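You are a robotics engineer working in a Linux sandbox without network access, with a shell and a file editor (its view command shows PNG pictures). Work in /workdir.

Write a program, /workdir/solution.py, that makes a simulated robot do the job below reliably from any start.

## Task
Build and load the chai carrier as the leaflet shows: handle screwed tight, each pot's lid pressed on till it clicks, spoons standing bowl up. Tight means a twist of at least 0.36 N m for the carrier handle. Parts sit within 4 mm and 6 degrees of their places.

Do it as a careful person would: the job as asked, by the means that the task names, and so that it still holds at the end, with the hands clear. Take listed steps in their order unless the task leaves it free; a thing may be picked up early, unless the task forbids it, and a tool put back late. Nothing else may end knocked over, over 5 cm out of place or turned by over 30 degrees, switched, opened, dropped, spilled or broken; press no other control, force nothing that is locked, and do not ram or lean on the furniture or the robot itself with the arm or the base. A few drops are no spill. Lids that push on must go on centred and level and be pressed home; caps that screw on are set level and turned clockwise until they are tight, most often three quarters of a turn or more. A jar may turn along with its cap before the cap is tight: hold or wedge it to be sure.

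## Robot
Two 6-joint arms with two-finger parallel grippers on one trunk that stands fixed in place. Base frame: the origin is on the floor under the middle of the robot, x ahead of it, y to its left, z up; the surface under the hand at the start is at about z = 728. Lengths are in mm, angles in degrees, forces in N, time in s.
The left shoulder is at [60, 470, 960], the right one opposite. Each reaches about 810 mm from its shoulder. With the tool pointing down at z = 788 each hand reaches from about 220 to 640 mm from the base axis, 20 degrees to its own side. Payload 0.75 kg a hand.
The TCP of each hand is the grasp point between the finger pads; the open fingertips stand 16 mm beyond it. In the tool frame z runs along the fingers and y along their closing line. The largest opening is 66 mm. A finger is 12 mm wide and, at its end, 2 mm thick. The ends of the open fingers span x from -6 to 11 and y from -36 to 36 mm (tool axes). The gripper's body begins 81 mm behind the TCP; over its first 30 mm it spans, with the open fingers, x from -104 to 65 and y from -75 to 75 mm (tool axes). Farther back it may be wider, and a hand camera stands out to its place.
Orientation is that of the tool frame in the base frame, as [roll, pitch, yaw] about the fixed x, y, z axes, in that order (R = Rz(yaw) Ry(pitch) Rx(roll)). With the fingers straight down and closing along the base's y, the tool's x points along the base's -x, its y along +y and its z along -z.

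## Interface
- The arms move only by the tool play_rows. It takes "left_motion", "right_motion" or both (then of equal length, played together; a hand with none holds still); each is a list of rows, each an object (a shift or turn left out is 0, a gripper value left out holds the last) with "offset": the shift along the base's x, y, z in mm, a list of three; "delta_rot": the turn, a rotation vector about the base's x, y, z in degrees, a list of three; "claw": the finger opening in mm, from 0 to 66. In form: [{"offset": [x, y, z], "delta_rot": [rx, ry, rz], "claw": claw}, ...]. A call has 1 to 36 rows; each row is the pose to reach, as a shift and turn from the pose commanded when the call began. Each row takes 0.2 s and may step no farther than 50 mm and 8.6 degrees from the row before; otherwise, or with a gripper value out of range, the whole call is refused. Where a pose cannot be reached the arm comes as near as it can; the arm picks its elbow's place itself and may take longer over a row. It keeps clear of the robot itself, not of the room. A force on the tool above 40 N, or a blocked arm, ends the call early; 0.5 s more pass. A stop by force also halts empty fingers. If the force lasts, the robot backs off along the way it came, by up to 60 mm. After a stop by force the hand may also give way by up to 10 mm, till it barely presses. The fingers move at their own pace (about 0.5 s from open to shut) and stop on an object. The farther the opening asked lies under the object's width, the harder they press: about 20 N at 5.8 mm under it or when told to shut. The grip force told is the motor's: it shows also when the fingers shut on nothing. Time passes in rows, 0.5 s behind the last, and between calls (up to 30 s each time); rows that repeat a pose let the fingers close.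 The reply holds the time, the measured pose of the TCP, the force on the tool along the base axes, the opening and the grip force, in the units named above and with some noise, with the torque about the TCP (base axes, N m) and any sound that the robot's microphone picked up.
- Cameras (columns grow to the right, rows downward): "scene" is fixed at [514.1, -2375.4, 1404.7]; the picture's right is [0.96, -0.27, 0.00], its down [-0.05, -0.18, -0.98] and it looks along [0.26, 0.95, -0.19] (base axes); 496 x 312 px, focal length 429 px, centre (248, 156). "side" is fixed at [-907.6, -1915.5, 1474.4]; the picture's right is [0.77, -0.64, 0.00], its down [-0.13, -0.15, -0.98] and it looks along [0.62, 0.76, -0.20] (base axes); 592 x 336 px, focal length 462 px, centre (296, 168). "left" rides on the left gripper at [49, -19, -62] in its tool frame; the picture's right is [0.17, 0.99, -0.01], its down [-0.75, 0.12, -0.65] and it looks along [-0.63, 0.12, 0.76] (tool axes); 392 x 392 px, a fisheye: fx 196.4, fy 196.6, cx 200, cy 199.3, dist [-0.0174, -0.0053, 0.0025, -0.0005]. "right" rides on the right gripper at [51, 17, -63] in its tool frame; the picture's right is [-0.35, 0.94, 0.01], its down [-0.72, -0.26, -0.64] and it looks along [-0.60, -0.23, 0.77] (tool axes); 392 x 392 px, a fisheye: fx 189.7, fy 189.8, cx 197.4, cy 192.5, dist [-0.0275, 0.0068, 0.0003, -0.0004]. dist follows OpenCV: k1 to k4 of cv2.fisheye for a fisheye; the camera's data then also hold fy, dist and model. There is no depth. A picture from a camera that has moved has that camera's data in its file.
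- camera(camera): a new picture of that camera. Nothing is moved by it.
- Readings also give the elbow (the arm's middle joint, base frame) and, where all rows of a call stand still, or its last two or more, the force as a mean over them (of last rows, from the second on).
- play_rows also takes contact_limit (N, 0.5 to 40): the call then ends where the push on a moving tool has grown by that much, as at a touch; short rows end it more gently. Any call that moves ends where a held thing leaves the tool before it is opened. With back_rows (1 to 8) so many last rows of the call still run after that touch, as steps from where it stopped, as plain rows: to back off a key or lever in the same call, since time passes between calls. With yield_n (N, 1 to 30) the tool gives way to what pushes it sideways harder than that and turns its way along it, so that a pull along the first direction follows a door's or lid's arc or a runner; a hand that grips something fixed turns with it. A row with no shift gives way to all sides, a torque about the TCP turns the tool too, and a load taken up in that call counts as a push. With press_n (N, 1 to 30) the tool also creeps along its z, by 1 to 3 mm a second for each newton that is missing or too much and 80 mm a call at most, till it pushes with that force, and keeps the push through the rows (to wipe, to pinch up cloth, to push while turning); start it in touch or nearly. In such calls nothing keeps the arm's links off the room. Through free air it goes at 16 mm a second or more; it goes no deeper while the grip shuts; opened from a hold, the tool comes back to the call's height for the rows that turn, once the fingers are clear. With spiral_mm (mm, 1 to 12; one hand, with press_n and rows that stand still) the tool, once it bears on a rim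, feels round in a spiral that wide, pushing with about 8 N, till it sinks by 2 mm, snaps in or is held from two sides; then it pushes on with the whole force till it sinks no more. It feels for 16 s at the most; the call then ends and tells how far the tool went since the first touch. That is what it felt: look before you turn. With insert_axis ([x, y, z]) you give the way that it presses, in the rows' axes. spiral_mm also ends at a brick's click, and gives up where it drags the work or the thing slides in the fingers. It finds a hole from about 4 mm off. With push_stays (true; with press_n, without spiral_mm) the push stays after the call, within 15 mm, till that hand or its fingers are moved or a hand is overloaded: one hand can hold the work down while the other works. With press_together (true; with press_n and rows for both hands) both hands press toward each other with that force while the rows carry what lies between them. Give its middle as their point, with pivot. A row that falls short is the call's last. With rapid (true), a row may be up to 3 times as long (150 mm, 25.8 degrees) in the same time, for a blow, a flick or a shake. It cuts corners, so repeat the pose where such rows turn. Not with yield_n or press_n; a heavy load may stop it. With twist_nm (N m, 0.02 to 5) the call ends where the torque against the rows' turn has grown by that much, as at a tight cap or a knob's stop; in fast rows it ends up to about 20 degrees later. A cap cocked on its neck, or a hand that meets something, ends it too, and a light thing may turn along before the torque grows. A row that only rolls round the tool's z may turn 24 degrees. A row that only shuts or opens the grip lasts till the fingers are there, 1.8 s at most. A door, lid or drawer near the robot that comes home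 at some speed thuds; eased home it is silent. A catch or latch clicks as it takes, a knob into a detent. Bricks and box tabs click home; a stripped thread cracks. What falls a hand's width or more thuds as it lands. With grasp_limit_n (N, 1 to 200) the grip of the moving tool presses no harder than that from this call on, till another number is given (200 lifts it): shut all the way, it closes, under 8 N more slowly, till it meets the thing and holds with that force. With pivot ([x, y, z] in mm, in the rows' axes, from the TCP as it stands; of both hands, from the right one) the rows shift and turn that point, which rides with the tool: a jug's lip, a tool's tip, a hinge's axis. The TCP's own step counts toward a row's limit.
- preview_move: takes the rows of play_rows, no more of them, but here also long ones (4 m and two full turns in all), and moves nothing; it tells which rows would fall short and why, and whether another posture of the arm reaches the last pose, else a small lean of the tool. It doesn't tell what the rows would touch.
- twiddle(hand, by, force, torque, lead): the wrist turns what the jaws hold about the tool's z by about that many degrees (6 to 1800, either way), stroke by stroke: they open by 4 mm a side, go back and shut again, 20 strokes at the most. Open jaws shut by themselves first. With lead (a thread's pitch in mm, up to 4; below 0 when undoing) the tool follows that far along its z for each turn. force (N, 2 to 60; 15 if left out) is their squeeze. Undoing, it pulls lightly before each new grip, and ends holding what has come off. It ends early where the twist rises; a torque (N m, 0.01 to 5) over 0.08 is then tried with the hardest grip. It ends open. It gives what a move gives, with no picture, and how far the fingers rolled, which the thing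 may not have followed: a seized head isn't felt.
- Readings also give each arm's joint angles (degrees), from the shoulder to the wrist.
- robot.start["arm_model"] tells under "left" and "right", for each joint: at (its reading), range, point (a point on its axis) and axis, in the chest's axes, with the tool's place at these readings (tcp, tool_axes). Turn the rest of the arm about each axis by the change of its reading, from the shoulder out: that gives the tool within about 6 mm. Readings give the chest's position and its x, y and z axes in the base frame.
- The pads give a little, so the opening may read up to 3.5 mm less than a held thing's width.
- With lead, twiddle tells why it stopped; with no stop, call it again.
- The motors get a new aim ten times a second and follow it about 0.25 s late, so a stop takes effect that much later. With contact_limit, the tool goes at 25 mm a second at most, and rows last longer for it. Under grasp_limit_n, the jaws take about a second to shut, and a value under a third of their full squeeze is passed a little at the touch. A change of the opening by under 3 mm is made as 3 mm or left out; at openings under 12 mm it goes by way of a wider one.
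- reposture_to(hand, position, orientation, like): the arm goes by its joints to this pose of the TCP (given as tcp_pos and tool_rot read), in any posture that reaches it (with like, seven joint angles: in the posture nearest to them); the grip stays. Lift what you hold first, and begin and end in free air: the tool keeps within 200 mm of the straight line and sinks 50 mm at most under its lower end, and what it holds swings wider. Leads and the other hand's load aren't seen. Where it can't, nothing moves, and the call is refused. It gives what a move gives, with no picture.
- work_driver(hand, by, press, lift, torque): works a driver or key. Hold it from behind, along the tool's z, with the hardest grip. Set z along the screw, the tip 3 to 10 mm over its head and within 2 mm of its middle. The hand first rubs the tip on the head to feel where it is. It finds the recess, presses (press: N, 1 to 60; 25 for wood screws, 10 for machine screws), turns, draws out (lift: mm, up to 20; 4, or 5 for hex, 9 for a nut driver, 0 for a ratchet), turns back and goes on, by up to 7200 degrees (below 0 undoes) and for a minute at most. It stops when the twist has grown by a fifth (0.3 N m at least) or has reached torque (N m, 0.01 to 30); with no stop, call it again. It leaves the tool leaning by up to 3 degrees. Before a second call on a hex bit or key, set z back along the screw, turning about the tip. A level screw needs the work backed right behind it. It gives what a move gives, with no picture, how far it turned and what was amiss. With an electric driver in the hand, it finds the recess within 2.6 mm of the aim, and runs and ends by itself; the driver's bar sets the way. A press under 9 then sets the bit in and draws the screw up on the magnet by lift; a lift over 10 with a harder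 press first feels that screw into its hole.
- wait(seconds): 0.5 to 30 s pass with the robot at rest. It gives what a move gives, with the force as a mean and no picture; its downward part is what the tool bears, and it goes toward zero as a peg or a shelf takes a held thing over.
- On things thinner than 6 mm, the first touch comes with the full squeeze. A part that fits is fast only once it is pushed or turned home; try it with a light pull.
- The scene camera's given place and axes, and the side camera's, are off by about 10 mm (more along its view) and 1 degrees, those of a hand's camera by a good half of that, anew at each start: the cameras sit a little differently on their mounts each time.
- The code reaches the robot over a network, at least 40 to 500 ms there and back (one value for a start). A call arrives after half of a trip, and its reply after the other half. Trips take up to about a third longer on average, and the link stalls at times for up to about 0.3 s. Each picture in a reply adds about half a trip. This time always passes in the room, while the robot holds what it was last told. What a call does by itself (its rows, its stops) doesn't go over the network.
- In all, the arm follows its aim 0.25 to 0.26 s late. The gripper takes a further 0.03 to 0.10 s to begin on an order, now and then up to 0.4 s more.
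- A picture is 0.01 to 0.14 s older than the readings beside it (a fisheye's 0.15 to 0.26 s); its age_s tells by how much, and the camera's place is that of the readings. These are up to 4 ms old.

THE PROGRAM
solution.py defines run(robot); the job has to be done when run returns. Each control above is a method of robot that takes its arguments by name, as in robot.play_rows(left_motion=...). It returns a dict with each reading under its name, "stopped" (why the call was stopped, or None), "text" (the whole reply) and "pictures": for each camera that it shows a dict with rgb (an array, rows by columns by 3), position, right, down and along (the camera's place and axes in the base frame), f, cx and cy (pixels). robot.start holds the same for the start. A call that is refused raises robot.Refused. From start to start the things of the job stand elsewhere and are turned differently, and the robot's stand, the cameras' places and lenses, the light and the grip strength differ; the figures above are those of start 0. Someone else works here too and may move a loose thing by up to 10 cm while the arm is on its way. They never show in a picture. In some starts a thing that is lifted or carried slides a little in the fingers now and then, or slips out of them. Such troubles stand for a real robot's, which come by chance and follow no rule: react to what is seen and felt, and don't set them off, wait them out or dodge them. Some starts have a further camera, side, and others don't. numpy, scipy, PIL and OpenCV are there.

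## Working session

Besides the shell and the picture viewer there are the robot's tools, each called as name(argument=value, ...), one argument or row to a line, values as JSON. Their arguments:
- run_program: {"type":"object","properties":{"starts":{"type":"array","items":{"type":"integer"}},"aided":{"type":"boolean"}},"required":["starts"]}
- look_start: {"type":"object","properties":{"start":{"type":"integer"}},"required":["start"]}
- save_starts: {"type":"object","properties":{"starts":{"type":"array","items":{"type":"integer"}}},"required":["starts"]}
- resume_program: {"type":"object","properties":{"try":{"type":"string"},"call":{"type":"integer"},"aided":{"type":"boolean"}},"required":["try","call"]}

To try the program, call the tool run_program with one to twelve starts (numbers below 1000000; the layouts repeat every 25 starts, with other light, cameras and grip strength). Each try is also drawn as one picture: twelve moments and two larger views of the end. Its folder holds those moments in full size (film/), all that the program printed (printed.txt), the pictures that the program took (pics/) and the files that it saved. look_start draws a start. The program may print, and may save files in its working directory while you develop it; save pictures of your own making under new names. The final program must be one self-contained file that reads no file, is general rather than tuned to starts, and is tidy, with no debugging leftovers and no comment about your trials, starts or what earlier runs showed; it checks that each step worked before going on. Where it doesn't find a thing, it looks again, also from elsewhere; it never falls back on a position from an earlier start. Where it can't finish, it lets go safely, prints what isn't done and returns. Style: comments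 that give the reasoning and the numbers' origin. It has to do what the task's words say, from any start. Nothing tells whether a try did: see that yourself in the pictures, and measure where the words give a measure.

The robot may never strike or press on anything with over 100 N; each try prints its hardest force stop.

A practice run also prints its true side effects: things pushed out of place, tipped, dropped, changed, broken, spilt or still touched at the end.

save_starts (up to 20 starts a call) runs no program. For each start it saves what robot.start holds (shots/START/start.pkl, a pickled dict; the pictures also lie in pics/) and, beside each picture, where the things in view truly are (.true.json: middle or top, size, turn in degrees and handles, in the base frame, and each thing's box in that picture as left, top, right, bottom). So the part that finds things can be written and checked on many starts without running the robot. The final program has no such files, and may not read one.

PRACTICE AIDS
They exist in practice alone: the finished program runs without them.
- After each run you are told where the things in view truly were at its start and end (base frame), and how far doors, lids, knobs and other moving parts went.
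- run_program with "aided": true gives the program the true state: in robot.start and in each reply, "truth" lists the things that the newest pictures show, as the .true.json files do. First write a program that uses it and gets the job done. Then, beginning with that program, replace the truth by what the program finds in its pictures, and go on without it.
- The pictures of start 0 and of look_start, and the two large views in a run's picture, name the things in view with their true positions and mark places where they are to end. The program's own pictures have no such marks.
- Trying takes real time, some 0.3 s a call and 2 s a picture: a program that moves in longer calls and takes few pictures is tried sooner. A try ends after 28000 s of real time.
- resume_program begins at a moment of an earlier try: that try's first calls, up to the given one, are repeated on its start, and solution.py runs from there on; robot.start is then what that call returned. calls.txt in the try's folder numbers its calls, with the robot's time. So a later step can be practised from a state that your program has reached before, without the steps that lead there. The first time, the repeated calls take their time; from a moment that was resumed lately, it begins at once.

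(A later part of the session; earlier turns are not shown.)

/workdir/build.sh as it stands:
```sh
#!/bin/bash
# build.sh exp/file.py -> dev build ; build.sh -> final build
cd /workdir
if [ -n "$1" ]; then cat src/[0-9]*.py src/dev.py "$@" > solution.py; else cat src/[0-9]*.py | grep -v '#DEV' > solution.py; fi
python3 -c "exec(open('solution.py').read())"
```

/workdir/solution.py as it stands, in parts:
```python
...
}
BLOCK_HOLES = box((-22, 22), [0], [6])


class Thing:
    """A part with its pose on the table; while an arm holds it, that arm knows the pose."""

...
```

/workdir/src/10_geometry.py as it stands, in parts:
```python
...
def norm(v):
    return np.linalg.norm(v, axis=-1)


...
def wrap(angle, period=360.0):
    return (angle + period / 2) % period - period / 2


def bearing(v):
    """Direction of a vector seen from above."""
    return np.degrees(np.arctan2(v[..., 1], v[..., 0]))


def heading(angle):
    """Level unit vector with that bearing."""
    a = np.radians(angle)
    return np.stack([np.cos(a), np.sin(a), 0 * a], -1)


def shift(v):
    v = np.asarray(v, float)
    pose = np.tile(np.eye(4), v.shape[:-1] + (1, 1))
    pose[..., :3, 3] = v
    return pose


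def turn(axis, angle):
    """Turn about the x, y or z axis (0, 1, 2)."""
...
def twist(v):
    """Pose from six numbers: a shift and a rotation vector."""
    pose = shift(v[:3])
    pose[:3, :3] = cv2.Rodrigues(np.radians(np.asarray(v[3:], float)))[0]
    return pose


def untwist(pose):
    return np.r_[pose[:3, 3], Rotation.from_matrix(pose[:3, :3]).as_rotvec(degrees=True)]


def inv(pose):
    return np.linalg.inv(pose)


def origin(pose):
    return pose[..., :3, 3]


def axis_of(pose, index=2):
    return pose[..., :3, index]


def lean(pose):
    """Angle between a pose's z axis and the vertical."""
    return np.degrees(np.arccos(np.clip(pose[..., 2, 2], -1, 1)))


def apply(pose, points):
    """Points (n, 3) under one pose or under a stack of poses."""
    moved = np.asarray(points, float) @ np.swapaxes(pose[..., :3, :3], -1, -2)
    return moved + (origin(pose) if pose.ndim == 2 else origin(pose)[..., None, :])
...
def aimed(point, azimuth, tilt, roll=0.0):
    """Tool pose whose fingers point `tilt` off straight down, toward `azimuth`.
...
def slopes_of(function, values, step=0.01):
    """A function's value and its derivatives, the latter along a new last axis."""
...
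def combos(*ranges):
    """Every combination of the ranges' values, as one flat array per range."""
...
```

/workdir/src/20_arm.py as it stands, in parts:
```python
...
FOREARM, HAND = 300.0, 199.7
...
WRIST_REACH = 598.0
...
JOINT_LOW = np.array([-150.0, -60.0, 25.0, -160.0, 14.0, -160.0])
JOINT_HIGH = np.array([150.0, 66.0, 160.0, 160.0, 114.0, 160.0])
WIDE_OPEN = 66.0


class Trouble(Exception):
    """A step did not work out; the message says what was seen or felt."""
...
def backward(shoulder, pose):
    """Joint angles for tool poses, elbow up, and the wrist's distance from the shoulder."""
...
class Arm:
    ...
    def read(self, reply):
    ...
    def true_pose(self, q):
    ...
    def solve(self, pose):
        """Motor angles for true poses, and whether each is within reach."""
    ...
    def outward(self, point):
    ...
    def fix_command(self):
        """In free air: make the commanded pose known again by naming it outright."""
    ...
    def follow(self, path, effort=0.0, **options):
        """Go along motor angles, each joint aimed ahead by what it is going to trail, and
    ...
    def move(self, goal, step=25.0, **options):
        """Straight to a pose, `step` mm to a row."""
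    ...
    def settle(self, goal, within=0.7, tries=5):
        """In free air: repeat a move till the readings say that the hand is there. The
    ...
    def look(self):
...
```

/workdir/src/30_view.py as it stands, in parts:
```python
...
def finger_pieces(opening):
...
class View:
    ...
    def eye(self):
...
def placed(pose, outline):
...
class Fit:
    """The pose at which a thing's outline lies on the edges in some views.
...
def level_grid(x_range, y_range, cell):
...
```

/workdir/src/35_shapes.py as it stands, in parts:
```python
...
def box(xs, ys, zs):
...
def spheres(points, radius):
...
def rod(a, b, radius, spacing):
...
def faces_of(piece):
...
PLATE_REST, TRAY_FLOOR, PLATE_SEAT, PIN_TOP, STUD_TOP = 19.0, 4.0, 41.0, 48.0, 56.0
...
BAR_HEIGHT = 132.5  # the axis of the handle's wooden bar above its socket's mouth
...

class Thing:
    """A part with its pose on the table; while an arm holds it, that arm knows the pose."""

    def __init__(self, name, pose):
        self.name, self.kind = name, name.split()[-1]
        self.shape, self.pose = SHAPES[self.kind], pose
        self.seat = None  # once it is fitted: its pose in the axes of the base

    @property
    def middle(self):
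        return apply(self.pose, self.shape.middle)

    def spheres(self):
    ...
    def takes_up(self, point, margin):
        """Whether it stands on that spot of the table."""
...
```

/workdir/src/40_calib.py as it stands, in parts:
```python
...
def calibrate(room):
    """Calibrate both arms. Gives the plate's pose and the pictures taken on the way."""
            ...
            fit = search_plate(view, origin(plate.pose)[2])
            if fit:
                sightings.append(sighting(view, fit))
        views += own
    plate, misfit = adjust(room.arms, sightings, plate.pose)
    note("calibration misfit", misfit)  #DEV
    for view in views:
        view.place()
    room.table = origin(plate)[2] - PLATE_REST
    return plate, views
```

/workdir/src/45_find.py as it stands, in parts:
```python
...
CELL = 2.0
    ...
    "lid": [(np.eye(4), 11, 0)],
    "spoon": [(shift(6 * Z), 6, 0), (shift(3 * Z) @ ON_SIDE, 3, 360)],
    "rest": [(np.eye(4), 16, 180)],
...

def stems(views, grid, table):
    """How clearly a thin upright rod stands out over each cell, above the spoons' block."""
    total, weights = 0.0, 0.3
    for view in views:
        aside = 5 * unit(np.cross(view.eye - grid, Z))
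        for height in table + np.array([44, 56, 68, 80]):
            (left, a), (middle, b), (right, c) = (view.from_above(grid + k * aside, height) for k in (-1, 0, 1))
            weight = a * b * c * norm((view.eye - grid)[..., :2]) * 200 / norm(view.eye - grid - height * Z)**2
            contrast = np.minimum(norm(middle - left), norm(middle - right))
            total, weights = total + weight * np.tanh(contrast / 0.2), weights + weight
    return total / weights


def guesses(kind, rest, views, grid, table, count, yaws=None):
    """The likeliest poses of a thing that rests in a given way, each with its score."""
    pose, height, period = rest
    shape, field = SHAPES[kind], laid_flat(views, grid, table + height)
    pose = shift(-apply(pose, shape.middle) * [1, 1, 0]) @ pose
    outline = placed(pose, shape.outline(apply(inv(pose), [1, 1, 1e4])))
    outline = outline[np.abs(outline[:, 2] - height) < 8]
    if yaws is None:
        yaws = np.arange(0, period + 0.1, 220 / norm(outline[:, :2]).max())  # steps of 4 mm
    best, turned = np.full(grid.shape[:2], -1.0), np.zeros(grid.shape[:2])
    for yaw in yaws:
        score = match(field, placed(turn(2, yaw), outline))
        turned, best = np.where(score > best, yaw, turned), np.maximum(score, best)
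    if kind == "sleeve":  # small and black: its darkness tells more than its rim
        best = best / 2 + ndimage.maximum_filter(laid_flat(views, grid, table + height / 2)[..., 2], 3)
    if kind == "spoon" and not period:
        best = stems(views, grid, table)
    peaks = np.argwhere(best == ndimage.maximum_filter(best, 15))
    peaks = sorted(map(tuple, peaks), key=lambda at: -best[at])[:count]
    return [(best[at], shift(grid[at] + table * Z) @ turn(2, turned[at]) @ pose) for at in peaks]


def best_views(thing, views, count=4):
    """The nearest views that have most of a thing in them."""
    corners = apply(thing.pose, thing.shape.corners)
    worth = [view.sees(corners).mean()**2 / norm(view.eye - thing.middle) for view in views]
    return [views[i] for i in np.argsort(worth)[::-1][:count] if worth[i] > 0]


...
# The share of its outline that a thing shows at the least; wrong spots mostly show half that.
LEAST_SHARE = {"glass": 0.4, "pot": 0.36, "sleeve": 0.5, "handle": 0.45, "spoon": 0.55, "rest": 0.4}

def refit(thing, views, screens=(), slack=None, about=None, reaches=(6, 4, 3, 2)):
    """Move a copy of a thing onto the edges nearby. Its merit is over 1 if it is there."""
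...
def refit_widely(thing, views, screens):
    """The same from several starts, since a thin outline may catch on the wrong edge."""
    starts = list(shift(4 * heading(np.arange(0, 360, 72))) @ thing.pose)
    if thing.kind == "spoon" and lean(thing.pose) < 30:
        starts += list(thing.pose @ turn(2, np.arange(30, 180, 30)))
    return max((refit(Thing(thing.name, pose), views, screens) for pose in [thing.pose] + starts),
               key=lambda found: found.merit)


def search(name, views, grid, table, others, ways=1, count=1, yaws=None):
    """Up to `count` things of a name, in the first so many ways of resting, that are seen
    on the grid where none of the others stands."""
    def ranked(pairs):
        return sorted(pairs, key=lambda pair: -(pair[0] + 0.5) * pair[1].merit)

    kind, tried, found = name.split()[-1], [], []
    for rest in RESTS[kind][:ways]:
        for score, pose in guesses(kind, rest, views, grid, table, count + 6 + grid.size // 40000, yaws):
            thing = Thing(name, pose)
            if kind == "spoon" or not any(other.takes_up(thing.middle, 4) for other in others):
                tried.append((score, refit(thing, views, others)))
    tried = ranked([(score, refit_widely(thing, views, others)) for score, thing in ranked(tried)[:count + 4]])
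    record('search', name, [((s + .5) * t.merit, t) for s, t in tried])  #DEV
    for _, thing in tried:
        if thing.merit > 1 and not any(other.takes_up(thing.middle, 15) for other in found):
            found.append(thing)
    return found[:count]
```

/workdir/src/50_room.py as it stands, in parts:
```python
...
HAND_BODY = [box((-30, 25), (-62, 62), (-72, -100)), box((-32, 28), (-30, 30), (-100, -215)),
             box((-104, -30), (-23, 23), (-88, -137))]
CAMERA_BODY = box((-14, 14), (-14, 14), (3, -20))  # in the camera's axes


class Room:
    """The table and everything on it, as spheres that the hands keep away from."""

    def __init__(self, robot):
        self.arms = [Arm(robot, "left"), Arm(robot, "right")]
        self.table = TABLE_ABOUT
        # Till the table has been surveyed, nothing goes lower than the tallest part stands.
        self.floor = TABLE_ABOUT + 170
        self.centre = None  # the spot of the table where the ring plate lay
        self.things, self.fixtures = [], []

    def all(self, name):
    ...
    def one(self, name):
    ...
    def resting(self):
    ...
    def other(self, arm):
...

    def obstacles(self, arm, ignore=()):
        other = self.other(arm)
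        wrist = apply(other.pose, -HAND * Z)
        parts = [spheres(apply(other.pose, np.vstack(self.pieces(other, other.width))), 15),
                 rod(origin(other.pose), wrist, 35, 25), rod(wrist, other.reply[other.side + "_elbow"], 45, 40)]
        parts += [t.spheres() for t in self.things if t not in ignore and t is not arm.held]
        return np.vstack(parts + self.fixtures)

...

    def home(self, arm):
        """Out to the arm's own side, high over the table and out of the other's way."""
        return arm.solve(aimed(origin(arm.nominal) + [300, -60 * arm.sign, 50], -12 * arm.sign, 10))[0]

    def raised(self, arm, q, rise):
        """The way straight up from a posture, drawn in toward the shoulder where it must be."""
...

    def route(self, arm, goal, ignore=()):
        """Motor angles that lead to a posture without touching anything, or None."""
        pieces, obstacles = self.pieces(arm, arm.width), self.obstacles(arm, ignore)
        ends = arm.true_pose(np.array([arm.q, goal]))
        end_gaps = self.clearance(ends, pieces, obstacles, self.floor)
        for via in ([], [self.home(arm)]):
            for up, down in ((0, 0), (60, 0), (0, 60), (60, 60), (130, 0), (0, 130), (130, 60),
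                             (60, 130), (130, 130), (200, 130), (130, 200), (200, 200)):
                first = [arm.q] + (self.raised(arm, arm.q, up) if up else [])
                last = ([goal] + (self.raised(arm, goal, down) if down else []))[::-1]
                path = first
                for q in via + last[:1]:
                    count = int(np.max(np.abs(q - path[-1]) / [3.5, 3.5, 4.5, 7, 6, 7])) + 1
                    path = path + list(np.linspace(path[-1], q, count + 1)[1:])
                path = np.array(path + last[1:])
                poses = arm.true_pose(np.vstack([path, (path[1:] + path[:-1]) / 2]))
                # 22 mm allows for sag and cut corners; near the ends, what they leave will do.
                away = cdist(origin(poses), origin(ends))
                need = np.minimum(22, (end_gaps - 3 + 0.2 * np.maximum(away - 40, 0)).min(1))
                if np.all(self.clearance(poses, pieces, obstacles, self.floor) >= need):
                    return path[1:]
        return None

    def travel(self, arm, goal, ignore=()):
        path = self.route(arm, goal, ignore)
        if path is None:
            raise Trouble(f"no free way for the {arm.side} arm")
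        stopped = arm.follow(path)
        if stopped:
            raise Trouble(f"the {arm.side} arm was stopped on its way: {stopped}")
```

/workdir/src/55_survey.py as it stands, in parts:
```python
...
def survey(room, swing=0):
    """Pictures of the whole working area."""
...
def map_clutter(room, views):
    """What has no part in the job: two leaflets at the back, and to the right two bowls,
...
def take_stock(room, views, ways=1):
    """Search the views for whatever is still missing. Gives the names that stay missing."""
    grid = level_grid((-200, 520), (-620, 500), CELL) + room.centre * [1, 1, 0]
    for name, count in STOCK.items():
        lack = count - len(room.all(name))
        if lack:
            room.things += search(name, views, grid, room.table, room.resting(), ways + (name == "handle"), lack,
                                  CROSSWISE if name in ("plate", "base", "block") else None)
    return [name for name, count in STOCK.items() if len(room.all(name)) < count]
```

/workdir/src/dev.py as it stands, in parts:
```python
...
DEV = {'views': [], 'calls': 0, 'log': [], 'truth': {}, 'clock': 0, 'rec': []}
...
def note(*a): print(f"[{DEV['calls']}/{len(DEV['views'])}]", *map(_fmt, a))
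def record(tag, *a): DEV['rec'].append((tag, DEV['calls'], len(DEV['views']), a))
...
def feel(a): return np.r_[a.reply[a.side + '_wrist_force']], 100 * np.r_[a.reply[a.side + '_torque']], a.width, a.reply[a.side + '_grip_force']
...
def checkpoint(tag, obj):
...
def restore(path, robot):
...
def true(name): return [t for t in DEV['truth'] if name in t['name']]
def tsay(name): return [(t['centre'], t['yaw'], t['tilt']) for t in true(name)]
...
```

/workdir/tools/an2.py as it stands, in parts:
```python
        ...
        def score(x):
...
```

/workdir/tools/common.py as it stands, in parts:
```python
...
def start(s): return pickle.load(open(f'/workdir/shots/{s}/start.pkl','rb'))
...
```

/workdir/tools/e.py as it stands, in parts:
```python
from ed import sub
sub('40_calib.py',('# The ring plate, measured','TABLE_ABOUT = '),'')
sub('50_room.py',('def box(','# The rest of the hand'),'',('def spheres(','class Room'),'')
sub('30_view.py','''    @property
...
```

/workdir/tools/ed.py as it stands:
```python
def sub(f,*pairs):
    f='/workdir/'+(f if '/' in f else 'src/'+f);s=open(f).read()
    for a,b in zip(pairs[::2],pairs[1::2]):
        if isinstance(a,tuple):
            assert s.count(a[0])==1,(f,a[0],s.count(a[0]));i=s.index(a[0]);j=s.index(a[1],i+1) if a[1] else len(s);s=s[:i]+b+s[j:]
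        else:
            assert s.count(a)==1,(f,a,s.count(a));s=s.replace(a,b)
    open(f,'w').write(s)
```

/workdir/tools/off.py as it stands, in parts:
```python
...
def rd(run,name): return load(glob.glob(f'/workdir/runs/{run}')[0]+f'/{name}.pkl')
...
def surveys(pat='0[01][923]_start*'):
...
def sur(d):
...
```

```bash
cd /workdir/tools && python3 - <<'E'
from ed import sub
sub('45_find.py','"spoon": [(shift(6 * Z), 6, 0)','"spoon": [(shift(6 * Z), 108, 0)')
E
cat > par.sh <<'E'
#!/bin/bash
(python3 "$1" 0 "${@:2}" > /tmp/a.txt 2>/tmp/ea.txt & python3 "$1" 1 "${@:2}" > /tmp/b.txt 2>/tmp/eb.txt; wait); cat /tmp/a.txt /tmp/b.txt | sed 's/np.float..//g' | sort -s -n -k1,1; cat /tmp/ea.txt /tmp/eb.txt | grep -v '[~^]\{3\}' | tail -7
E
chmod +x par.sh; export OMP_NUM_THREADS=1 OPENBLAS_NUM_THREADS=1; ./par.sh t14.py
```

```text
0 37 []  (spoon 1.59/1.48 m1.33) [1.5, 1.33]
1 36 []  (spoon 1.68/1.38 m1.38) [1.59, 1.38]
2 34 []  (spoon 1.71/1.50 m1.38) [1.39, 1.38]
3 33 []  spoon:48 (spoon 2.06/1.99 m1.52) [1.69, 1.52]
4 35 []  [1.53, 1.5]
5 34 []  spoon:45 [1.77, 1.6]
6 37 []  spoon:45 (spoon 1.38/1.33 m1.09) [1.41, 1.09]
7 35 []  spoon:53 spoon:38 (spoon 1.57/1.41 m1.19) [1.38, 1.19]
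8 32 []  spoon:213 spoon:177 (spoon 2.02/1.95 m1.62) [1.68, 1.62]
9 33 []  spoon:38 (spoon 1.94/1.89 m1.49) [1.67, 1.49]
10 36 []  spoon:9 (spoon 1.46/1.41 m1.13) [1.35, 1.13]
11 35 []  [1.53, (1.2)]
12 39 []  (spoon 2.00/1.72 m1.50) [1.59, 1.5]
13 38 []  (spoon 1.95/1.57 m1.47) [1.62, 1.47]
14 37 []  (spoon 1.72/1.45 m1.36) [1.35, 1.36]
15 37 []  [1.63, 1.64]
16 37 []  spoon:46 (spoon 1.91/1.71 m1.38) [1.48, 1.38]
17 37 []  spoon:40 (spoon 1.53/1.52 m1.14) [1.51, 1.14]
18 36 []  (spoon 1.53/1.52 m1.26) [1.4, 1.26]
19 35 []  (spoon 1.76/1.65 m1.38) [1.52, 1.38]
20 31 ['sleeve']  sleeve:999 spoon:47 (sleeve 0.68/0.63 m0.81) [1.72, 1.39]
21 30 []  spoon:310 spoon:268 (spoon 1.78/1.59 m1.48) [1.59, 1.48]
22 31 []  spoon:51 (spoon 1.50/1.48 m1.27) [1.18, 1.27]
23 35 []  (spoon 1.90/1.52 m1.48) [1.62, 1.48]
24 33 []  [1.62, 1.53]
```

```bash
cd /workdir/tools && python3 - <<'E'
from ed import sub
sub('35_shapes.py','''}


class Thing''','''}
BLOCK_HOLES = box((-22, 22), [0], [6])


class Thing''')
s=open('../src/45_find.py').read();stems=s[s.index('def stems'):s.index('def guesses')]
sub('45_find.py','(shift(6 * Z), 108, 0), ','',stems,'''def peaks(score, count):
    """The cells of the highest local maxima."""
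    found = map(tuple, np.argwhere((score == ndimage.maximum_filter(score, 15)) & (score > 0.05)))
    return sorted(found, key=lambda at: -score[at])[:count]


''','''    if kind == "spoon" and not period:
        best = stems(views, grid, table)
''','',('    peaks = np.argwhere','def best_views'),'''    return [(best[at], shift(grid[at] + table * Z) @ turn(2, turned[at]) @ pose) for at in peaks(best, count)]


''','''    if thing.kind == "spoon" and lean(thing.pose) < 30:
        starts += list(thing.pose @ turn(2, np.arange(30, 180, 30)))
''','','kind == "spoon" or not any','not any','''    return found[:count]


''','''    return found[:count]


'''+stems+'''def spoon_at(foot, views, screens):
    """The spoon that stands on a spot, turned any way and leaning a little."""
    tries = [refit(Thing("spoon", shift(foot) @ turn(2, yaw)), views, screens,
                   (1.5, 1.5, 0.7, 2.5, 2.5, 20), foot + 15 * Z, (4, 3, 2, 2)) for yaw in range(0, 180, 30)]
    return max(tries, key=lambda spoon: spoon.merit)


def standing_spoons(block, views, table, others, count):
    """Up to `count` spoons: in the block's holes, or else upright somewhere near it."""
    grid = level_grid((-130, 130), (-130, 130), CELL) + origin(block.pose) * [1, 1, 0]
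    elsewhere = [grid[at] + (table + 6) * Z for at in peaks(stems(views, grid, table), 3)]
    found = []
    for foot in [*apply(block.pose, BLOCK_HOLES), *elsewhere]:
        if not any(other.takes_up(foot, 12) for other in others + found if other is not block):
            spoon = spoon_at(foot, views, others + found)
            note('spoon', apply(inv(block.pose), foot), spoon.merit)  #DEV
            found += [spoon] * (spoon.merit > 1)
    return found[:count]


''')
sub('55_survey.py','''        if lack:
''','''        if lack and name == "spoon" and room.all("block"):
            room.things += standing_spoons(room.one("block"), views, room.table, room.resting(), lack)
            lack = (count - len(room.all(name))) * (ways > 1)
        if lack:
''')
E
cat > t17.py <<'E'
from off import *
for d in surveys()[int(sys.argv[1])::2]:
    V,_,plate,G=sur(d);V=V[20:];room=rd(d,'room')
    for v in V: v.arm.grey=room.arms[v.arm.side=='right'].grey
    o=[];note=lambda *a:o.append((a[1][:2].round(),round(a[2],2)))
    standing_spoons(room.one('block'),V,room.table,[t for t in room.things if t.name!='spoon'],2)
    print(d.split('start')[1],*[f'{a} {b}' for a,b in o])
E
sed -i 's/^#!\/bin\/bash/#!\/bin\/bash\nexport OMP_NUM_THREADS=1 OPENBLAS_NUM_THREADS=1/' par.sh; ./par.sh t17.py
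```

```text
[0/0] spoon [-22.   0.   6.] 1.43
[0/0] spoon [22. -0.  6.] 1.56
[0/0] spoon [ -61.05 -149.88    6.68] 0.54
0
[0/0] spoon [-22.   0.   6.] 1.37
[0/0] spoon [22.  0.  6.] 1.44
[0/0] spoon [ -69.58 -122.37    6.95] 0.7
[0/0] spoon [-22.  -0.   6.] 1.53
[0/0] spoon [22.  0.  6.] 1.47
[0/0] spoon [-88.95 -64.71   6.94] 0.99
[0/0] spoon [-22.   0.   6.] 1.44
[0/0] spoon [22.  0.  6.] 1.41
[0/0] spoon [-132.34  -94.62    6.19] 0.64
[0/0] spoon [-22.   0.   6.] 1.33
[0/0] spoon [22.  0.  6.] 1.24
[0/0] spoon [  75.22 -104.07    6.07] 1.17
[0/0] spoon [-22.   0.   6.] 1.32
[0/0] spoon [22.  0.  6.] 1.33
[0/0] spoon [-22.  -0.   6.] 1.6
[0/0] spoon [22. -0.  6.] 1.47
[0/0] spoon [-22.   0.   6.] 1.12
[0/0] spoon [22.  0.  6.] 1.26
[0/0] spoon [-115.97 -109.15    4.89] 0.77
[0/0] spoon [-22.   0.   6.] 1.15
[0/0] spoon [22.  0.  6.] 1.31
[0/0] spoon [-22.   0.   6.] 1.28
[0/0] spoon [22.  0.  6.] 1.39
[0/0] spoon [-22.  -0.   6.] 1.41
[0/0] spoon [22. -0.  6.] 1.21
[0/0] spoon [-22.   0.   6.] 1.17
[0/0] spoon [22.  0.  6.] 1.14
[0/0] spoon [-22.   0.   6.] 1.62
[0/0] spoon [22.  0.  6.] 1.54
[0/0] spoon [-39.95   4.47   6.14] 1.05
[0/0] spoon [-22.   0.   6.] 1.48
[0/0] spoon [22.  0.  6.] 1.62
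[0/0] spoon [-22.  -0.   6.] 1.34
[0/0] spoon [22. -0.  6.] 1.51
[0/0] spoon [-137.37  -48.25    7.16] 0.63
1
2
4
6
8
10
12
14
16
18
20
22
24
Traceback (most recent call last):
  File "/workdir/tools/t17.py", line 6, in <module>
    standing_spoons(room.one('block'),V,room.table,[t for t in room.things if t.name!='spoon'],2)
  File "/workdir/src/45_find.py", line 172, in standing_spoons
    found += [spoon] * (spoon.merit > 1)
TypeError: can't multiply sequence by non-int of type 'numpy.bool'
```

```bash
cd /workdir/tools && python3 - <<'E'
from ed import sub
sub('45_find.py','''            found += [spoon] * (spoon.merit > 1)
''','''            if spoon.merit > 1:
                found.append(spoon)
''','"spoon": 0.55, ','')
E
sed -i 's/o=\[\];note=/import off;o=[];off.note=/' t17.py; python3 t17.py 1 | sed 's/np.float..//g'
```

```text
1 [-22.   0.] 1.63 [22.  0.] 1.78
3 [-22.  -0.] 1.48 [22. -0.] 1.66 [-137.  -48.] 0.7
5 [-22.   0.] 1.69 [22.  0.] 1.54 [-81.   1.] 0.93
7 [-22.   0.] 1.53 [22.  0.] 1.34
9 [-22.   0.] 1.64 [22.  0.] 0.95 [11. 24.] 1.61
11 [-22.   0.] 1.67 [22.  0.] 1.22
13 [-22.   0.] 1.65 [22.  0.] 1.75
15 [-22.   0.] 1.76 [22.  0.] 1.8 [-104.  -85.] 0.93
17 [-22.  -0.] 1.28 [22. -0.] 1.34 [ -7. -96.] 0.7
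19 [-22.   0.] 1.54 [22. -0.] 1.69 [-39. -76.] 0.93
21 [-22.   0.] 1.35 [22. -0.] 1.33 [-110.  -70.] 0.99 [ 56. -66.] 0.81
23 [-22.   0.] 1.69 [22.  0.] 1.7 [114. -90.] 0.93
```

```bash
cd /workdir/tools && python3 - <<'E'
from ed import sub
sub('45_find.py',('    elsewhere = [grid',None),'''    score = stems(views, grid, table)
    feet = [*apply(block.pose, BLOCK_HOLES)] + [grid[at] + (table + 6) * Z for at in peaks(score, 3)]
    found = []
    for i, foot in enumerate(feet):
        if not any(norm(foot - other) < 15 for other in feet[:i]) \\
                and not any(other.takes_up(foot, 12) for other in others if other is not block):
            spoon = spoon_at(foot, views, others)
            rank = spoon.merit * score[norm((grid - foot)[..., :2]) < 5].max() + 0.1 * (i < 2)
            note('spoon', apply(inv(block.pose), foot), spoon.merit, rank)  #DEV
            found.append((rank, spoon))
    return [spoon for _, spoon in sorted(found, key=lambda pair: -pair[0]) if spoon.merit > 1][:count]


''')
sub('50_room.py',('    def obstacles(','    def home('),'''    def obstacles(self, ignore=()):
        return np.vstack([t.spheres() for t in self.resting() if t not in ignore] + self.fixtures)

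    def body_of(self, arm):
        """An arm's hand, forearm and load, as an obstacle to the other arm."""
        wrist = apply(arm.pose, -HAND * Z)
        parts = [spheres(apply(arm.pose, np.vstack(finger_pieces(arm.width) + hand_pieces(arm))), 12),
                 rod(apply(arm.pose, -70 * Z), wrist, 35, 25), rod(wrist, arm.reply[arm.side + "_elbow"], 45, 40)]
        if arm.held:
            arm.held.pose = arm.pose @ arm.in_hand
            parts.append(arm.held.spheres())
        return np.vstack(parts)

''','''class Room:''','''def hand_pieces(arm):
    return HAND_BODY + [apply(arm.told_mount, CAMERA_BODY)]


def clearance(poses, pieces, obstacles, floor=-np.inf):
    """Least gap between the convex pieces, at each of the poses, and the spheres or the
    floor. Gaps over 30 mm are not told apart."""
    gap = np.full(len(poses), 30.0)
    for piece in pieces if len(poses) else []:
        corners = apply(poses, piece)
        gap = np.minimum(gap, corners[..., 2].min(1) - floor)
        reach = obstacles[:, 3:] + 30
        near = obstacles[np.all((obstacles[:, :3] + reach > corners.min((0, 1)))
                                & (obstacles[:, :3] - reach < corners.max((0, 1))), 1)]
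        apart = cdist(corners.mean(1), near[:, :3]) - near[:, 3] - norm(piece - piece.mean(0)).max()
        i, j = np.nonzero(apart < gap[:, None])
        local = np.einsum("nij,ni->nj", poses[i, :3, :3], near[j, :3] - origin(poses)[i])
        faces = faces_of(piece)
        np.minimum.at(gap, i, (local @ faces[:, :3].T + faces[:, 3]).max(1) - near[j, 3])
    return gap


class Room:''',
'self.things, self.fixtures = [], []','self.things, self.fixtures = [], [np.zeros((0, 4))]',
('    def route(',None),'''    def route(self, arm, goal, ignore=()):
        """Motor angles that lead to a posture without touching anything, or None."""
        pieces = finger_pieces(arm.width) + hand_pieces(arm)
        if arm.held:
            pieces += [apply(arm.in_hand, piece) for piece in arm.held.shape.pieces]
        obstacles = np.vstack([self.obstacles(ignore), self.body_of(self.other(arm))])
        ends = arm.true_pose(np.array([arm.q, goal]))
        end_gaps = clearance(ends, pieces, obstacles, self.floor)
        for via in ([], [self.home(arm)]):
            for up, down in DETOURS:
                first = [arm.q] + (self.raised(arm, arm.q, up) if up else [])
                last = ([goal] + (self.raised(arm, goal, down) if down else []))[::-1]
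                path = first
                for q in via + last[:1]:
                    path = path + self.sweep(arm, path[-1], q)
                path = np.array(path + last[1:])
                poses = arm.true_pose(np.vstack([path, (path[1:] + path[:-1]) / 2]))
                # 22 mm allows for sag and cut corners; near the ends, what they leave will do.
                away = cdist(origin(poses), origin(ends))
                need = np.minimum(22, (end_gaps - 3 + 0.2 * np.maximum(away - 40, 0)).min(1))
                # Away from the ends, stay over the glasses too: one may have been moved.
                aside = cdist(origin(poses)[:, :2], origin(ends)[:, :2]).min(1)
                floor = np.maximum(self.floor, self.table + 80 * (aside > 70))
                if np.abs(np.diff(path, axis=0)).max() < 31 and not self.spills(arm, poses) \\
                        and np.all(clearance(poses, pieces, obstacles, floor) >= need):
                    return path[1:]
        return None

    def spills(self, arm, poses):
        return arm.held and arm.held.kind == "pot" and \\
            lean(poses @ arm.in_hand).max() > lean(arm.pose @ arm.in_hand) + 12

    def sweep(self, arm, start, goal):
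        """Evenly from one posture to another, with an open pot kept upright if possible."""
        count = int(np.max(np.abs(goal - start) / [3.5, 3.5, 4.5, 7, 6, 7])) + 1
        path = np.linspace(start, goal, count + 1)[1:]
        if arm.held and arm.held.kind == "pot":
            for q in path[:-1]:
                pose = arm.true_pose(q)
                righting = np.degrees(np.cross(axis_of(pose @ arm.in_hand), Z)) @ pose[:3, :3]
                upright, ok = arm.solve(pose @ twist(np.r_[0, 0, 0, righting]))
                if ok:
                    q[:] = upright
        return list(path)

    def travel(self, arm, goal, ignore=()):
        path = self.route(arm, goal, ignore)
        if path is None:
            raise Trouble(f"no free way for the {arm.side} arm")
        stopped = arm.follow(path)
        if stopped:
            raise Trouble(f"the {arm.side} arm was stopped on its way: {stopped}")
        arm.fix_command()

    def park(self, arm):
        if norm(origin(arm.pose) - origin(arm.true_pose(self.home(arm)))) > 30:
            self.travel(arm, self.home(arm))

    def look_at(self, arm, point, swing=0, tilt=5, away=210):
        """Take a picture of a spot, from about `away` with the least tilt that the arm can
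        reach. Gives it in a list, which is empty if there is no way there."""
        if not self.other(arm).held:
            self.park(self.other(arm))
        for more in (0, 50, 100):
            tilts = np.arange(tilt, 62, 4.0)
            q, ok = arm.solve(aimed(point, arm.outward(point) + swing, tilts)
                              @ shift(np.outer(away + more + tilts, [0.08, 0, -1])))
            for goal in q[ok][:4:3]:
                if clearance(arm.true_pose(goal[None]), finger_pieces(arm.width) + hand_pieces(arm),
                             self.obstacles(), self.floor) > 12 and self.route(arm, goal) is not None:
                    self.travel(arm, goal)
                    return [arm.look()]
        return []


''','''in the camera's axes
''','''in the camera's axes
# How far a way may rise at its start, and come down at its end.
DETOURS = sorted(zip(*combos(*[(0, 50, 100, 160, 220)] * 2)), key=sum)
''','TABLE_ABOUT + 170','TABLE_ABOUT + 160')
E
cat > ../src/60_plan.py <<'E'
# --------------------------------------------------------------------------------------
# Choosing how to hold a thing, so that one grip serves both to take and to place it.
# --------------------------------------------------------------------------------------
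class Grips:
    """Tool poses in a thing's axes, each with its cost, the width between the pads, and
    the opening to come with."""

    def __init__(self, *families):
        rows = []
        for point, azimuths, tilts, beyond, width, opening, cost in families:
            azimuth, tilt, roll = combos(azimuths, tilts, (0, 180))
            # The pads' middle line lies 2.5 mm off the TCP; `beyond` is how far along it.
            poses = aimed(point, azimuth, tilt, roll) @ shift([-2.5, 0, -beyond])
            rows.append((poses, cost + (tilt / 50)**2, 0 * tilt + width, 0 * tilt + opening))
        self.poses, self.costs, self.widths, self.openings = map(np.concatenate, zip(*rows))


TILTS = np.arange(0, 71, 7)
GRIPS = {
    "glass": Grips((72 * Z, [0], TILTS, 0, 56, 66, 0)),
    "pot": Grips((60 * Z, [0], TILTS, 2, 49.5, 66, 0)),
    "lid": Grips((24.5 * Z, [0], TILTS, 6.5, 16, 34, 0)),
    "sleeve": Grips((26 * Z, [0], TILTS, 3, 22, 40, 0)),
    "spoon": Grips((102 * Z, [0], TILTS, 7, 6, 24, 0)),
    "handle": Grips(*[(z * Z, [90], np.arange(28, 92, 7), 9, 8, 28, cost) for z, cost in ((62, 0), (45, 0.2), (85, 0.4))],
                    (BAR_HEIGHT * Z, [0], TILTS[:4], 4, 18.5, 40, 0)),
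    # The plate is held by a web between two holes; the nearer its middle, the less it droops.
    "plate": Grips(([50, 0, -1.5], [0, 180], TILTS[:6], 6, 28, 50, 0),
                   ([0, 40, -1.5], [90, 270], TILTS[:6], 6, 48, 66, 0.2),
                   *[([89, y, -1.5], [90, 270], TILTS[:6], 6, 26, 48, 0.8) for y in (40, -40)]),
    "rest": Grips(*[([x, 0, 10], [0, 180], TILTS[:7], 9, 12, 34, 0) for x in (0, 55)],
                  *[([89, y, 10], [90, 270], TILTS[:7], 9, 12, 34, 0.5) for y in (40, -40)]),
}
# The turns about its own z under which a thing is the same to take, and the same once placed.
ANY_TURN, HALF_TURN = turn(2, np.arange(0, 360, 10)), turn(2, np.array([0, 180]))
ROUND = ("glass", "pot", "lid", "sleeve")
BACK = 48.0  # the hand comes and goes along its fingers from this far off
# How far a thing is lifted to come free, or lowered to go home: the depth of its seat and more.
STROKE = {"glass": 52, "pot": 52, "lid": 25, "sleeve": 66, "spoon": 52, "handle": 30, "plate": 30, "rest": 30}


def rate(room, arm, thing, places):
    """The cost of every grip (last axis) on a thing at each of several poses; infinite
    where the hand cannot get there, or cannot come and go freely."""
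    grips, stroke = GRIPS[thing.kind], STROKE[thing.kind]
    poses = places[:, None] @ grips.poses
    stops = np.array([poses, poses @ shift(-BACK / 2 * Z), poses @ shift(-BACK * Z),
                      shift(stroke / 2 * Z) @ poses, shift(stroke * Z) @ poses])
    q, far = backward(arm.shoulder, stops)
    # Room to the limits, in degrees, or in millimetres of reach, for later corrections.
    spare = np.minimum(np.minimum(q - arm.zeros - JOINT_LOW, JOINT_HIGH + arm.zeros - q).min(-1), WRIST_REACH - far).min(0)
    body = hand_pieces(arm)
    ok = (spare > 3) & (np.abs(q - q[0]).max((0, -1)) < 35) & (clearance(grips.poses, body, thing.shape.spheres) > 3)
    obstacles, gap = room.obstacles([thing]), np.zeros(ok.shape)
    gap[ok] = clearance(stops[:, ok].reshape(-1, 4, 4), body, obstacles, room.table).reshape(5, -1).min(0) - 4
    for opening in np.unique(grips.openings):
        some = (gap > 0) & (grips.openings == opening)
        fingers = clearance(stops[:, some].reshape(-1, 4, 4), finger_pieces(opening), obstacles, room.table)
        gap[some] = np.minimum(gap[some], fingers.reshape(5, -1).min(0))
    cost = 1.5 * np.exp(-np.abs(gap) / 5) + np.exp(-np.abs(spare) / 8) + (q[0, ..., 3] / 110)**2 + (q[0, ..., 5] / 300)**2
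    for pose in room.failed:  # what has gone wrong once is tried another way
        cost += np.exp(-norm(origin(poses) - origin(pose)) / 60 - norm(norm(poses[..., :3, :3] - pose[:3, :3])) / 0.6)
    return np.where(gap > 0.5, cost, np.inf)


class Plan:
    """The cheapest way for one of the arms to take a thing from `start` to one of the targets."""

    def __init__(self, room, thing, targets, arms=None, start=None):
        grips, self.cost = GRIPS[thing.kind], np.inf
        starts = (thing.pose if start is None else start) @ (ANY_TURN if thing.kind in ROUND else HALF_TURN)
        for arm in arms or room.arms:
            taking, placing = rate(room, arm, thing, starts), rate(room, arm, thing, targets)
            total = grips.costs + taking.min(0) + placing.min(0)
            i = total.argmin()
            if total[i] < self.cost:
                self.cost, self.arm, self.grip = total[i], arm, grips.poses[i]
                self.start, self.target = starts[taking[:, i].argmin()], targets[placing[:, i].argmin()]
                self.width, self.opening = grips.widths[i], grips.openings[i]


E
sed -i 's/        self.things, self.fixtures = \[\], \[np.zeros((0, 4))\]/&\n        self.failed = []  # tool poses at which something went wrong/' ../src/50_room.py
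./par.sh t14.py | grep -v spoon.\\[ | cut -c1-100 | grep -v '\[\]  \['
cat > t18.py <<'E'
from off import *
def show(p): return '--' if p.cost==np.inf else f"{p.arm.side[0]}{180-lean(p.target@p.grip):.0f}:{p.cost:.1f}"
for d in surveys()[int(sys.argv[1])::2]:
    room=rd(d,'room');room.failed=[];room.floor=room.table;out=[];t0=time.time()
    base,plate=room.one('base'),room.one('plate');P0=plate.pose;B0=base.pose
    rest=Thing('rest',shift(-19*Z)@P0)
    def do(t,seat,turns=ANY_TURN):
        p=Plan(room,t,base.pose@shift(seat)@turns);t.pose=base.pose@shift(seat);t.seat=shift(seat);out.append(t.kind[:2]+' '+show(p))
    do(room.one('sleeve'),4*Z);do(plate,41*Z,HALF_TURN)
    room.things.append(rest);base.pose=rest.pose;rest.pose=B0
    for t in room.things:
        if t.seat is not None: t.pose=base.pose@t.seat
    do(room.one('handle'),41*Z);room.one('handle').pose=room.one('handle').pose@turn(2,np.random.rand()*180)
    gl=sorted(room.all('glass'),key=lambda t:t.middle[1]);
    for t,h in zip(gl,[(50,40),(50,-40),(-50,40),(-50,-40),(-128,40),(-128,-40)]): do(t,[*h,4])
    for n,y in(('white',40),('green',-40)): do(room.one(n+' pot'),[128,y,4])
    for n,y in(('white',40),('green',-40)): do(room.one(n+' lid'),[128,y,66])
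    for t,y in zip(room.all('spoon'),(58,-58)): do(t,[0,y,6])
    print(d.split('start')[1],round(time.time()-t0),*out)
E
./par.sh t18.py
```

```text
8 22 []  spoon:43 [1.46, 1.28]
20 22 ['sleeve']  sleeve:999 (sleeve 0.68/0.63 m0.81) [1.55, 1.33]
0 3 sl r49:5.1 pl l21:1.6 ha r63:4.2 gl r14:0.6 gl -- gl l21:0.7 gl l49:2.4 gl l0:0.1 gl l7:0.3 po -- po l21:1.1 li r21:1.5 li r0:0.5 sp r14:0.8 sp r14:0.6
1 3 sl r28:1.9 pl r21:1.6 ha r56:3.2 gl r28:1.0 gl r21:0.9 gl l21:0.9 gl l14:0.5 gl l0:0.1 gl l14:0.4 po -- po -- li r0:0.5 li r14:1.2 sp r21:0.7 sp r7:0.4
2 2 sl -- pl l0:0.8 ha r49:4.3 gl r49:2.4 gl l21:1.1 gl l14:0.7 gl l14:0.7 gl l14:0.3 gl l0:0.2 po l7:0.6 po r7:0.5 li r14:0.9 li r28:2.1 sp r49:3.9 sp r28:1.1
3 3 sl -- pl l14:1.3 ha r14:0.4 gl r14:0.8 gl l35:0.9 gl l14:0.5 gl l21:1.1 gl l0:0.1 gl l0:0.2 po -- po r0:0.4 li r14:1.0 li r0:0.6 sp r35:1.3 sp r7:0.4
4 3 sl r35:2.6 pl l7:1.7 ha r49:3.2 gl r21:1.0 gl r21:0.9 gl l21:0.6 gl l14:0.7 gl l0:0.1 gl l0:0.2 po -- po l35:2.1 li -- li r0:0.7 sp r28:1.3 sp r7:0.3
5 2 sl -- pl l21:1.7 ha r49:3.9 gl l56:4.2 gl l14:1.0 gl l21:0.6 gl l35:1.9 gl l0:0.1 gl l7:0.5 po r28:1.2 po r28:1.1 li r21:1.4 li r7:0.9 sp l42:1.7 sp r49:3.6
6 3 sl r42:3.0 pl l21:1.4 ha r56:3.3 gl r21:1.0 gl r28:1.2 gl l21:0.6 gl l28:0.9 gl l35:1.3 gl l0:0.2 po -- po l35:2.2 li r42:3.1 li r0:0.6 sp r21:1.0 sp r14:0.4
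7 3 sl r7:1.0 pl r0:0.5 ha -- gl r35:1.0 gl r21:0.7 gl l28:0.9 gl l21:0.9 gl l35:1.3 gl l0:0.1 po -- po -- li r14:1.0 li r0:0.5 sp r14:0.9 sp r14:0.9
8 3 sl r28:1.6 pl r14:1.5 ha r77:4.4 gl r14:0.7 gl r35:1.9 gl l28:0.9 gl l28:0.8 gl l0:0.2 gl l0:0.1 po r21:1.0 po -- li r0:0.7 li r28:2.2 sp r14:0.8 sp r14:0.7
9 3 sl r28:2.0 pl r7:1.6 ha r63:5.7 gl r28:1.0 gl r21:0.9 gl l28:0.8 gl l14:0.6 gl l0:0.2 gl l0:0.1 po -- po l28:1.6 li r0:0.5 li r0:0.5 sp r42:4.2 sp r14:0.6
10 3 sl -- pl l0:0.7 ha r77:5.4 gl r28:1.0 gl l28:1.1 gl l28:0.7 gl l21:0.8 gl l0:0.1 gl l0:0.3 po l14:0.9 po r0:0.3 li r28:2.0 li r7:0.8 sp -- sp r14:0.5
11 3 sl -- pl l7:1.7 ha r56:3.3 gl r28:1.0 gl r21:0.6 gl l21:0.8 gl l21:0.8 gl l0:0.1 gl l0:0.1 po l28:2.1 po l14:0.9 li r0:0.6 li r14:1.1 sp r35:2.0 sp r14:0.5
12 4 sl r42:3.7 pl l7:1.7 ha r77:4.8 gl -- gl l35:2.0 gl l28:1.1 gl l21:0.6 gl l7:0.2 gl l0:0.2 po r0:0.4 po r0:0.3 li r14:1.2 li r0:0.7 sp r21:1.0 sp r14:0.6
13 3 sl -- pl l14:2.0 ha -- gl r21:0.8 gl l28:1.0 gl l21:0.6 gl l28:0.9 gl l0:0.1 gl l35:1.9 po r7:0.5 po l21:1.3 li r14:0.8 li r49:3.1 sp -- sp r7:0.4
14 3 sl -- pl l28:1.8 ha r91:7.0 gl r14:0.9 gl r21:0.9 gl l14:0.5 gl l14:0.5 gl l14:0.4 gl l0:0.2 po -- po -- li r42:3.0 li r28:2.1 sp r0:1.6 sp r7:0.3
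15 3 sl r35:2.1 pl l14:1.1 ha r49:2.7 gl r21:0.7 gl r21:1.1 gl l21:1.0 gl l14:0.5 gl l0:0.1 gl l7:0.2 po -- po l28:1.8 li r7:0.7 li r28:2.2 sp r21:0.7 sp r14:0.5
16 3 sl -- pl l0:0.8 ha -- gl r28:1.0 gl r35:1.1 gl l21:1.0 gl l21:0.6 gl l7:0.3 gl l7:0.2 po l14:0.7 po l7:0.5 li r0:0.7 li r42:2.9 sp r35:1.9 sp r14:0.7
17 3 sl -- pl l7:1.6 ha -- gl r21:0.7 gl l28:1.2 gl l21:0.5 gl l21:1.0 gl l0:0.1 gl l0:0.1 po -- po r7:0.5 li r0:0.6 li r28:1.9 sp r42:2.8 sp r14:0.4
18 3 sl r35:2.3 pl r7:1.9 ha r56:3.5 gl r28:0.7 gl r28:1.3 gl l28:1.1 gl l21:0.7 gl l7:0.3 gl l21:0.9 po r21:1.0 po -- li r0:0.6 li r42:2.9 sp r14:0.9 sp r14:0.6
19 3 sl -- pl l7:1.2 ha r63:4.4 gl r21:0.9 gl l42:1.6 gl l21:1.1 gl l14:0.9 gl l0:0.1 gl l0:0.2 po r21:0.9 po l14:0.6 li r14:0.9 li r0:0.7 sp r42:2.6 sp r28:1.5
21 3 sl r42:3.2 pl r14:1.9 ha -- gl -- gl l35:1.2 gl l21:0.9 gl l42:2.0 gl l7:0.4 gl l0:0.2 po r0:0.3 po r0:0.3 li r7:0.9 li r14:1.0 sp r14:1.2 sp r14:0.7
23 3 sl r21:1.5 pl r7:1.1 ha -- gl r14:0.4 gl r21:1.0 gl l28:1.6 gl l28:1.0 gl l7:0.3 gl l0:0.3 po -- po -- li r28:2.0 li r0:0.5 sp r21:0.5 sp r7:0.4
Traceback (most recent call last):
  File "/workdir/tools/t18.py", line 9, in <module>
    do(room.one('sleeve'),4*Z);do(plate,41*Z,HALF_TURN)
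  File "/workdir/src/50_room.py", line 52, in one
    raise Trouble(f"the {name} is nowhere to be seen")
off.Trouble: the sleeve is nowhere to be seen
```

```bash
cd /workdir && cat > src/70_skills.py <<'E'
# --------------------------------------------------------------------------------------
# Taking and placing.
# --------------------------------------------------------------------------------------
def level(pose, height):
    """The pose set level at a height."""
    return shift([*origin(pose)[:2], height]) @ turn(2, bearing(axis_of(pose, 0)))


def move_carrier(room, pose):
    room.one("base").pose = pose
    for thing in room.things:
        if thing.seat is not None:
            thing.pose = pose @ thing.seat


def locate_carrier(room, views, spot=0 * Z):
    """Measure the carrier anew, by the ring plate once that is on. Whatever calibration has
    left over is taken up so that the given spot of the carrier comes out right."""
    base, plate = room.one("base"), room.one("plate")
    part, seat = (base, np.eye(4)) if plate.seat is None else (plate, plate.seat)
    guess = level(base.pose, room.table)
    fit = Fit(part.shape.outline, guess @ seat, views, (8, 8, 2, 0.4, 0.4, 3), (8, 6, 4, 3, 2, 2),
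              [thing for thing in room.things if thing is not part], guess @ shift(spot))
    pose = fit.pose @ inv(seat) @ shift(spot)
    note('carrier', fit.share, fit.count, untwist(inv(guess @ shift(spot)) @ pose))  #DEV
    if fit.share > 0.5 and fit.count > 50:
        move_carrier(room, level(pose, origin(pose)[2]) @ shift(-spot))
        return True
    return False


def check_hold(room, arm):
    """Look how the thing sits in the fingers. Gives the picture."""
    view, thing = arm.look(), arm.held
    best = None
    for slide, swing in ((0, 0), (6, 0), (0, 8), (0, -8), (13, 0), (4, 18), (4, -18)):
        guess = shift(-slide * Z) @ view.tool @ turn(1, swing) @ arm.in_hand
        fit = Fit(thing.shape.outline, guess, [view], (4, 0.8, 4, 1.5, 5, 1.5), about=view.tool)
        if best is None or fit.share > best.share + 0.03:
            best = fit
    note('hold', thing.name, best.share, best.count, untwist(inv(view.tool) @ best.pose @ inv(arm.in_hand)), arm.width)  #DEV
    if best.share > 0.4:
        arm.in_hand = inv(view.tool) @ best.pose
    thing.pose = view.tool @ arm.in_hand
    record('hold', view.index, thing.name, thing.pose)  #DEV
    return view


def grasp(room, thing, plan):
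    """Go to a thing, look once more, and close the fingers on it."""
    arm = plan.arm
    if not room.other(arm).held:
        room.park(room.other(arm))
    arm.grip(plan.opening)
    grip = inv(thing.pose) @ plan.start @ plan.grip
    room.travel(arm, arm.solve(thing.pose @ grip @ shift(-BACK * Z))[0])
    view = arm.look()
    found = refit(thing, [view], room.resting())
    note('seen', thing.name, found.merit, untwist(shift(-thing.middle) @ found.pose @ inv(thing.pose) @ shift(thing.middle)))  #DEV
    record('seen', view.index, thing.name, found.pose)  #DEV
    if found.merit < 1:
        raise Trouble(f"the {thing.name} is not where it was")
    thing.pose = found.pose
    goal = thing.pose @ grip
    arm.settle(goal @ shift(-36 * Z), within=1.5)
    arm.move(goal, step=8)
    arm.settle(goal, within=1.2, tries=2)
    note('at', untwist(inv(goal) @ arm.pose))  #DEV
    width = arm.grip(0)
    note('width', width, untwist(inv(goal) @ arm.pose))  #DEV
    if not plan.width - 5 < width < plan.width + 4:
        raise Trouble(f"the fingers closed to {width} mm on the {thing.name}")
    arm.held, arm.in_hand = thing, inv(arm.pose) @ goal @ inv(plan.grip)
    arm.in_hand[1, 3] = inv(plan.grip)[1, 3]  # the fingers have centred it


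def pushing(arm, force):
    """The change of the motors' aims that makes the hand push with a force."""
    slope = slopes_of(lambda q: origin(arm.true_pose(q)), arm.q)[1]
    return np.degrees(np.degrees(force @ slope) / 1000 / JOINT_STIFFNESS)


def enter(arm, rim):
    """Lower what is held through the pose at which it meets the rim of its seat. Where it
    lands on the rim, feel round in widening circles with a light push till it sinks."""
    arm.settle(shift(3.5 * Z) @ rim, within=0.6)
    note('over', origin(arm.pose) - origin(rim))  #DEV
    arm.move(shift(-7 * Z) @ rim, step=2.5)
    for radius in (1.0, 1.8, 2.6, 3.5, None):
        off = origin(arm.pose) - origin(rim)
        note('enter', radius, off, *feel(arm))  #DEV
        if off[2] < -3.8 or radius is None:
            return off[2] < -3.8
        spots = np.vstack([radius * heading(np.arange(0, 361, 40) + 100 * radius), 0 * Z])
        arm.follow(arm.solve(shift(spots) @ rim)[0], effort=pushing(arm, -3.5 * Z))


# How far above its seat a part meets the rim of the hole, the stud, or the pot.
ENTRY = {"glass": PLATE_SEAT - TRAY_FLOOR, "pot": PLATE_SEAT - TRAY_FLOOR, "spoon": PLATE_SEAT - 6,
         "sleeve": STUD_TOP - TRAY_FLOOR, "plate": STUD_TOP - PLATE_SEAT + 3, "handle": STUD_TOP - PLATE_SEAT, "lid": 8}


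def hover(room, arm, seat):
    """Bring what is held over its seat, and look at both. Gives the hand's pose for the seat."""
    base, entry = room.one("base"), ENTRY[arm.held.kind]
    room.travel(arm, arm.solve(shift((entry + 14) * Z) @ base.pose @ seat @ inv(arm.in_hand))[0])
    view = check_hold(room, arm)
    locate_carrier(room, [view], origin(seat) + entry * Z)
    record('carrier', view.index, 'base' if room.one('plate').seat is None else 'plate', base.pose if room.one('plate').seat is None else room.one('plate').pose)  #DEV
    return base.pose @ seat @ inv(arm.in_hand)


def release(arm, wider=12):
    arm.held.pose = arm.pose @ arm.in_hand
    arm.held = None
    arm.grip(arm.width + wider)
    arm.move(arm.pose @ shift(-BACK * Z), step=10)


E
cd tools; python3 - <<'E'
from ed import sub
sub('20_arm.py','WIDE_OPEN = 66.0\n','JOINT_STIFFNESS = np.array([95, 145, 230, 70, 110, 27])  # N m per radian, from pushes on the table\nWIDE_OPEN = 66.0\n')
sub('40_calib.py','''    room.table = origin(plate)[2] - PLATE_REST
''','''    room.centre = origin(plate) - PLATE_REST * Z
    room.table = room.centre[2]
    room.floor = room.table + 150
''')
E
cd ..; cat > exp/h.py <<'E'
def begin(robot,ck=None):
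    if ck: room,G=restore(ck,robot)
    else:
        room=Room(robot)
        plate,views=calibrate(room)
        t=true('plate')[0];G=plate@inv(shift([*t['centre'][:2],t['foot_top_z'][1]])@turn(2,wrap(t['yaw']+90,180)-90))
        room.things.append(Thing('plate',plate))
        views=survey(room);map_clutter(room,views);note('missing',take_stock(room,views),len(views));room.floor=room.table
        checkpoint('stock',(room,G))
    DEV['G']=G
    return room
def rel(name):
    "true pose relative to the base"
    b=true('base')
    if not b: return tsay(name)
    b=b[0];B=shift([*b['centre'][:2],b['foot_top_z'][0]])@turn(2,wrap(b['yaw']+90,180)-90)
    return [(apply(inv(B),t['centre']),t['foot_top_z'][0]-b['foot_top_z'][0],t['yaw'],t['tilt']) for t in true(name)]
def fit_in(room,t,seat,turns=ANY_TURN,let=True):
    base=room.one('base');p=Plan(room,t,base.pose@shift(seat)@turns);a=p.arm
    note('PLAN',t.name,a.side,p.cost,180-lean(p.start@p.grip),180-lean(p.target@p.grip),origin(p.grip))
    seat=inv(base.pose)@p.target
    grasp(room,t,p);a.move(shift(STROKE[t.kind]*Z)@a.pose,step=10);check_hold(room,a)
    goal=hover(room,a,seat)
    ok=enter(a,shift(ENTRY[t.kind]*Z)@goal)
    if ok: a.move(shift(-2*Z)@goal,step=6)
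    a.look();note('down',ok,origin(a.pose)-origin(goal),rel(t.kind))
    if let:
        release(a);t.seat=seat;a.look();note('let',rel(t.kind));move_carrier(room,base.pose)
    return a,goal,seat
E
cat > exp/e5.py <<'E'
def experiment(robot):
    room=begin(robot)
    fit_in(room,room.one('sleeve'),4*Z)
    checkpoint('sleeve',(room,DEV['G']))
    fit_in(room,room.one('plate'),41*Z,HALF_TURN)
    checkpoint('plate',(room,DEV['G']))
E
./build.sh exp/h.py exp/e5.py
```

```text
(no output)
```

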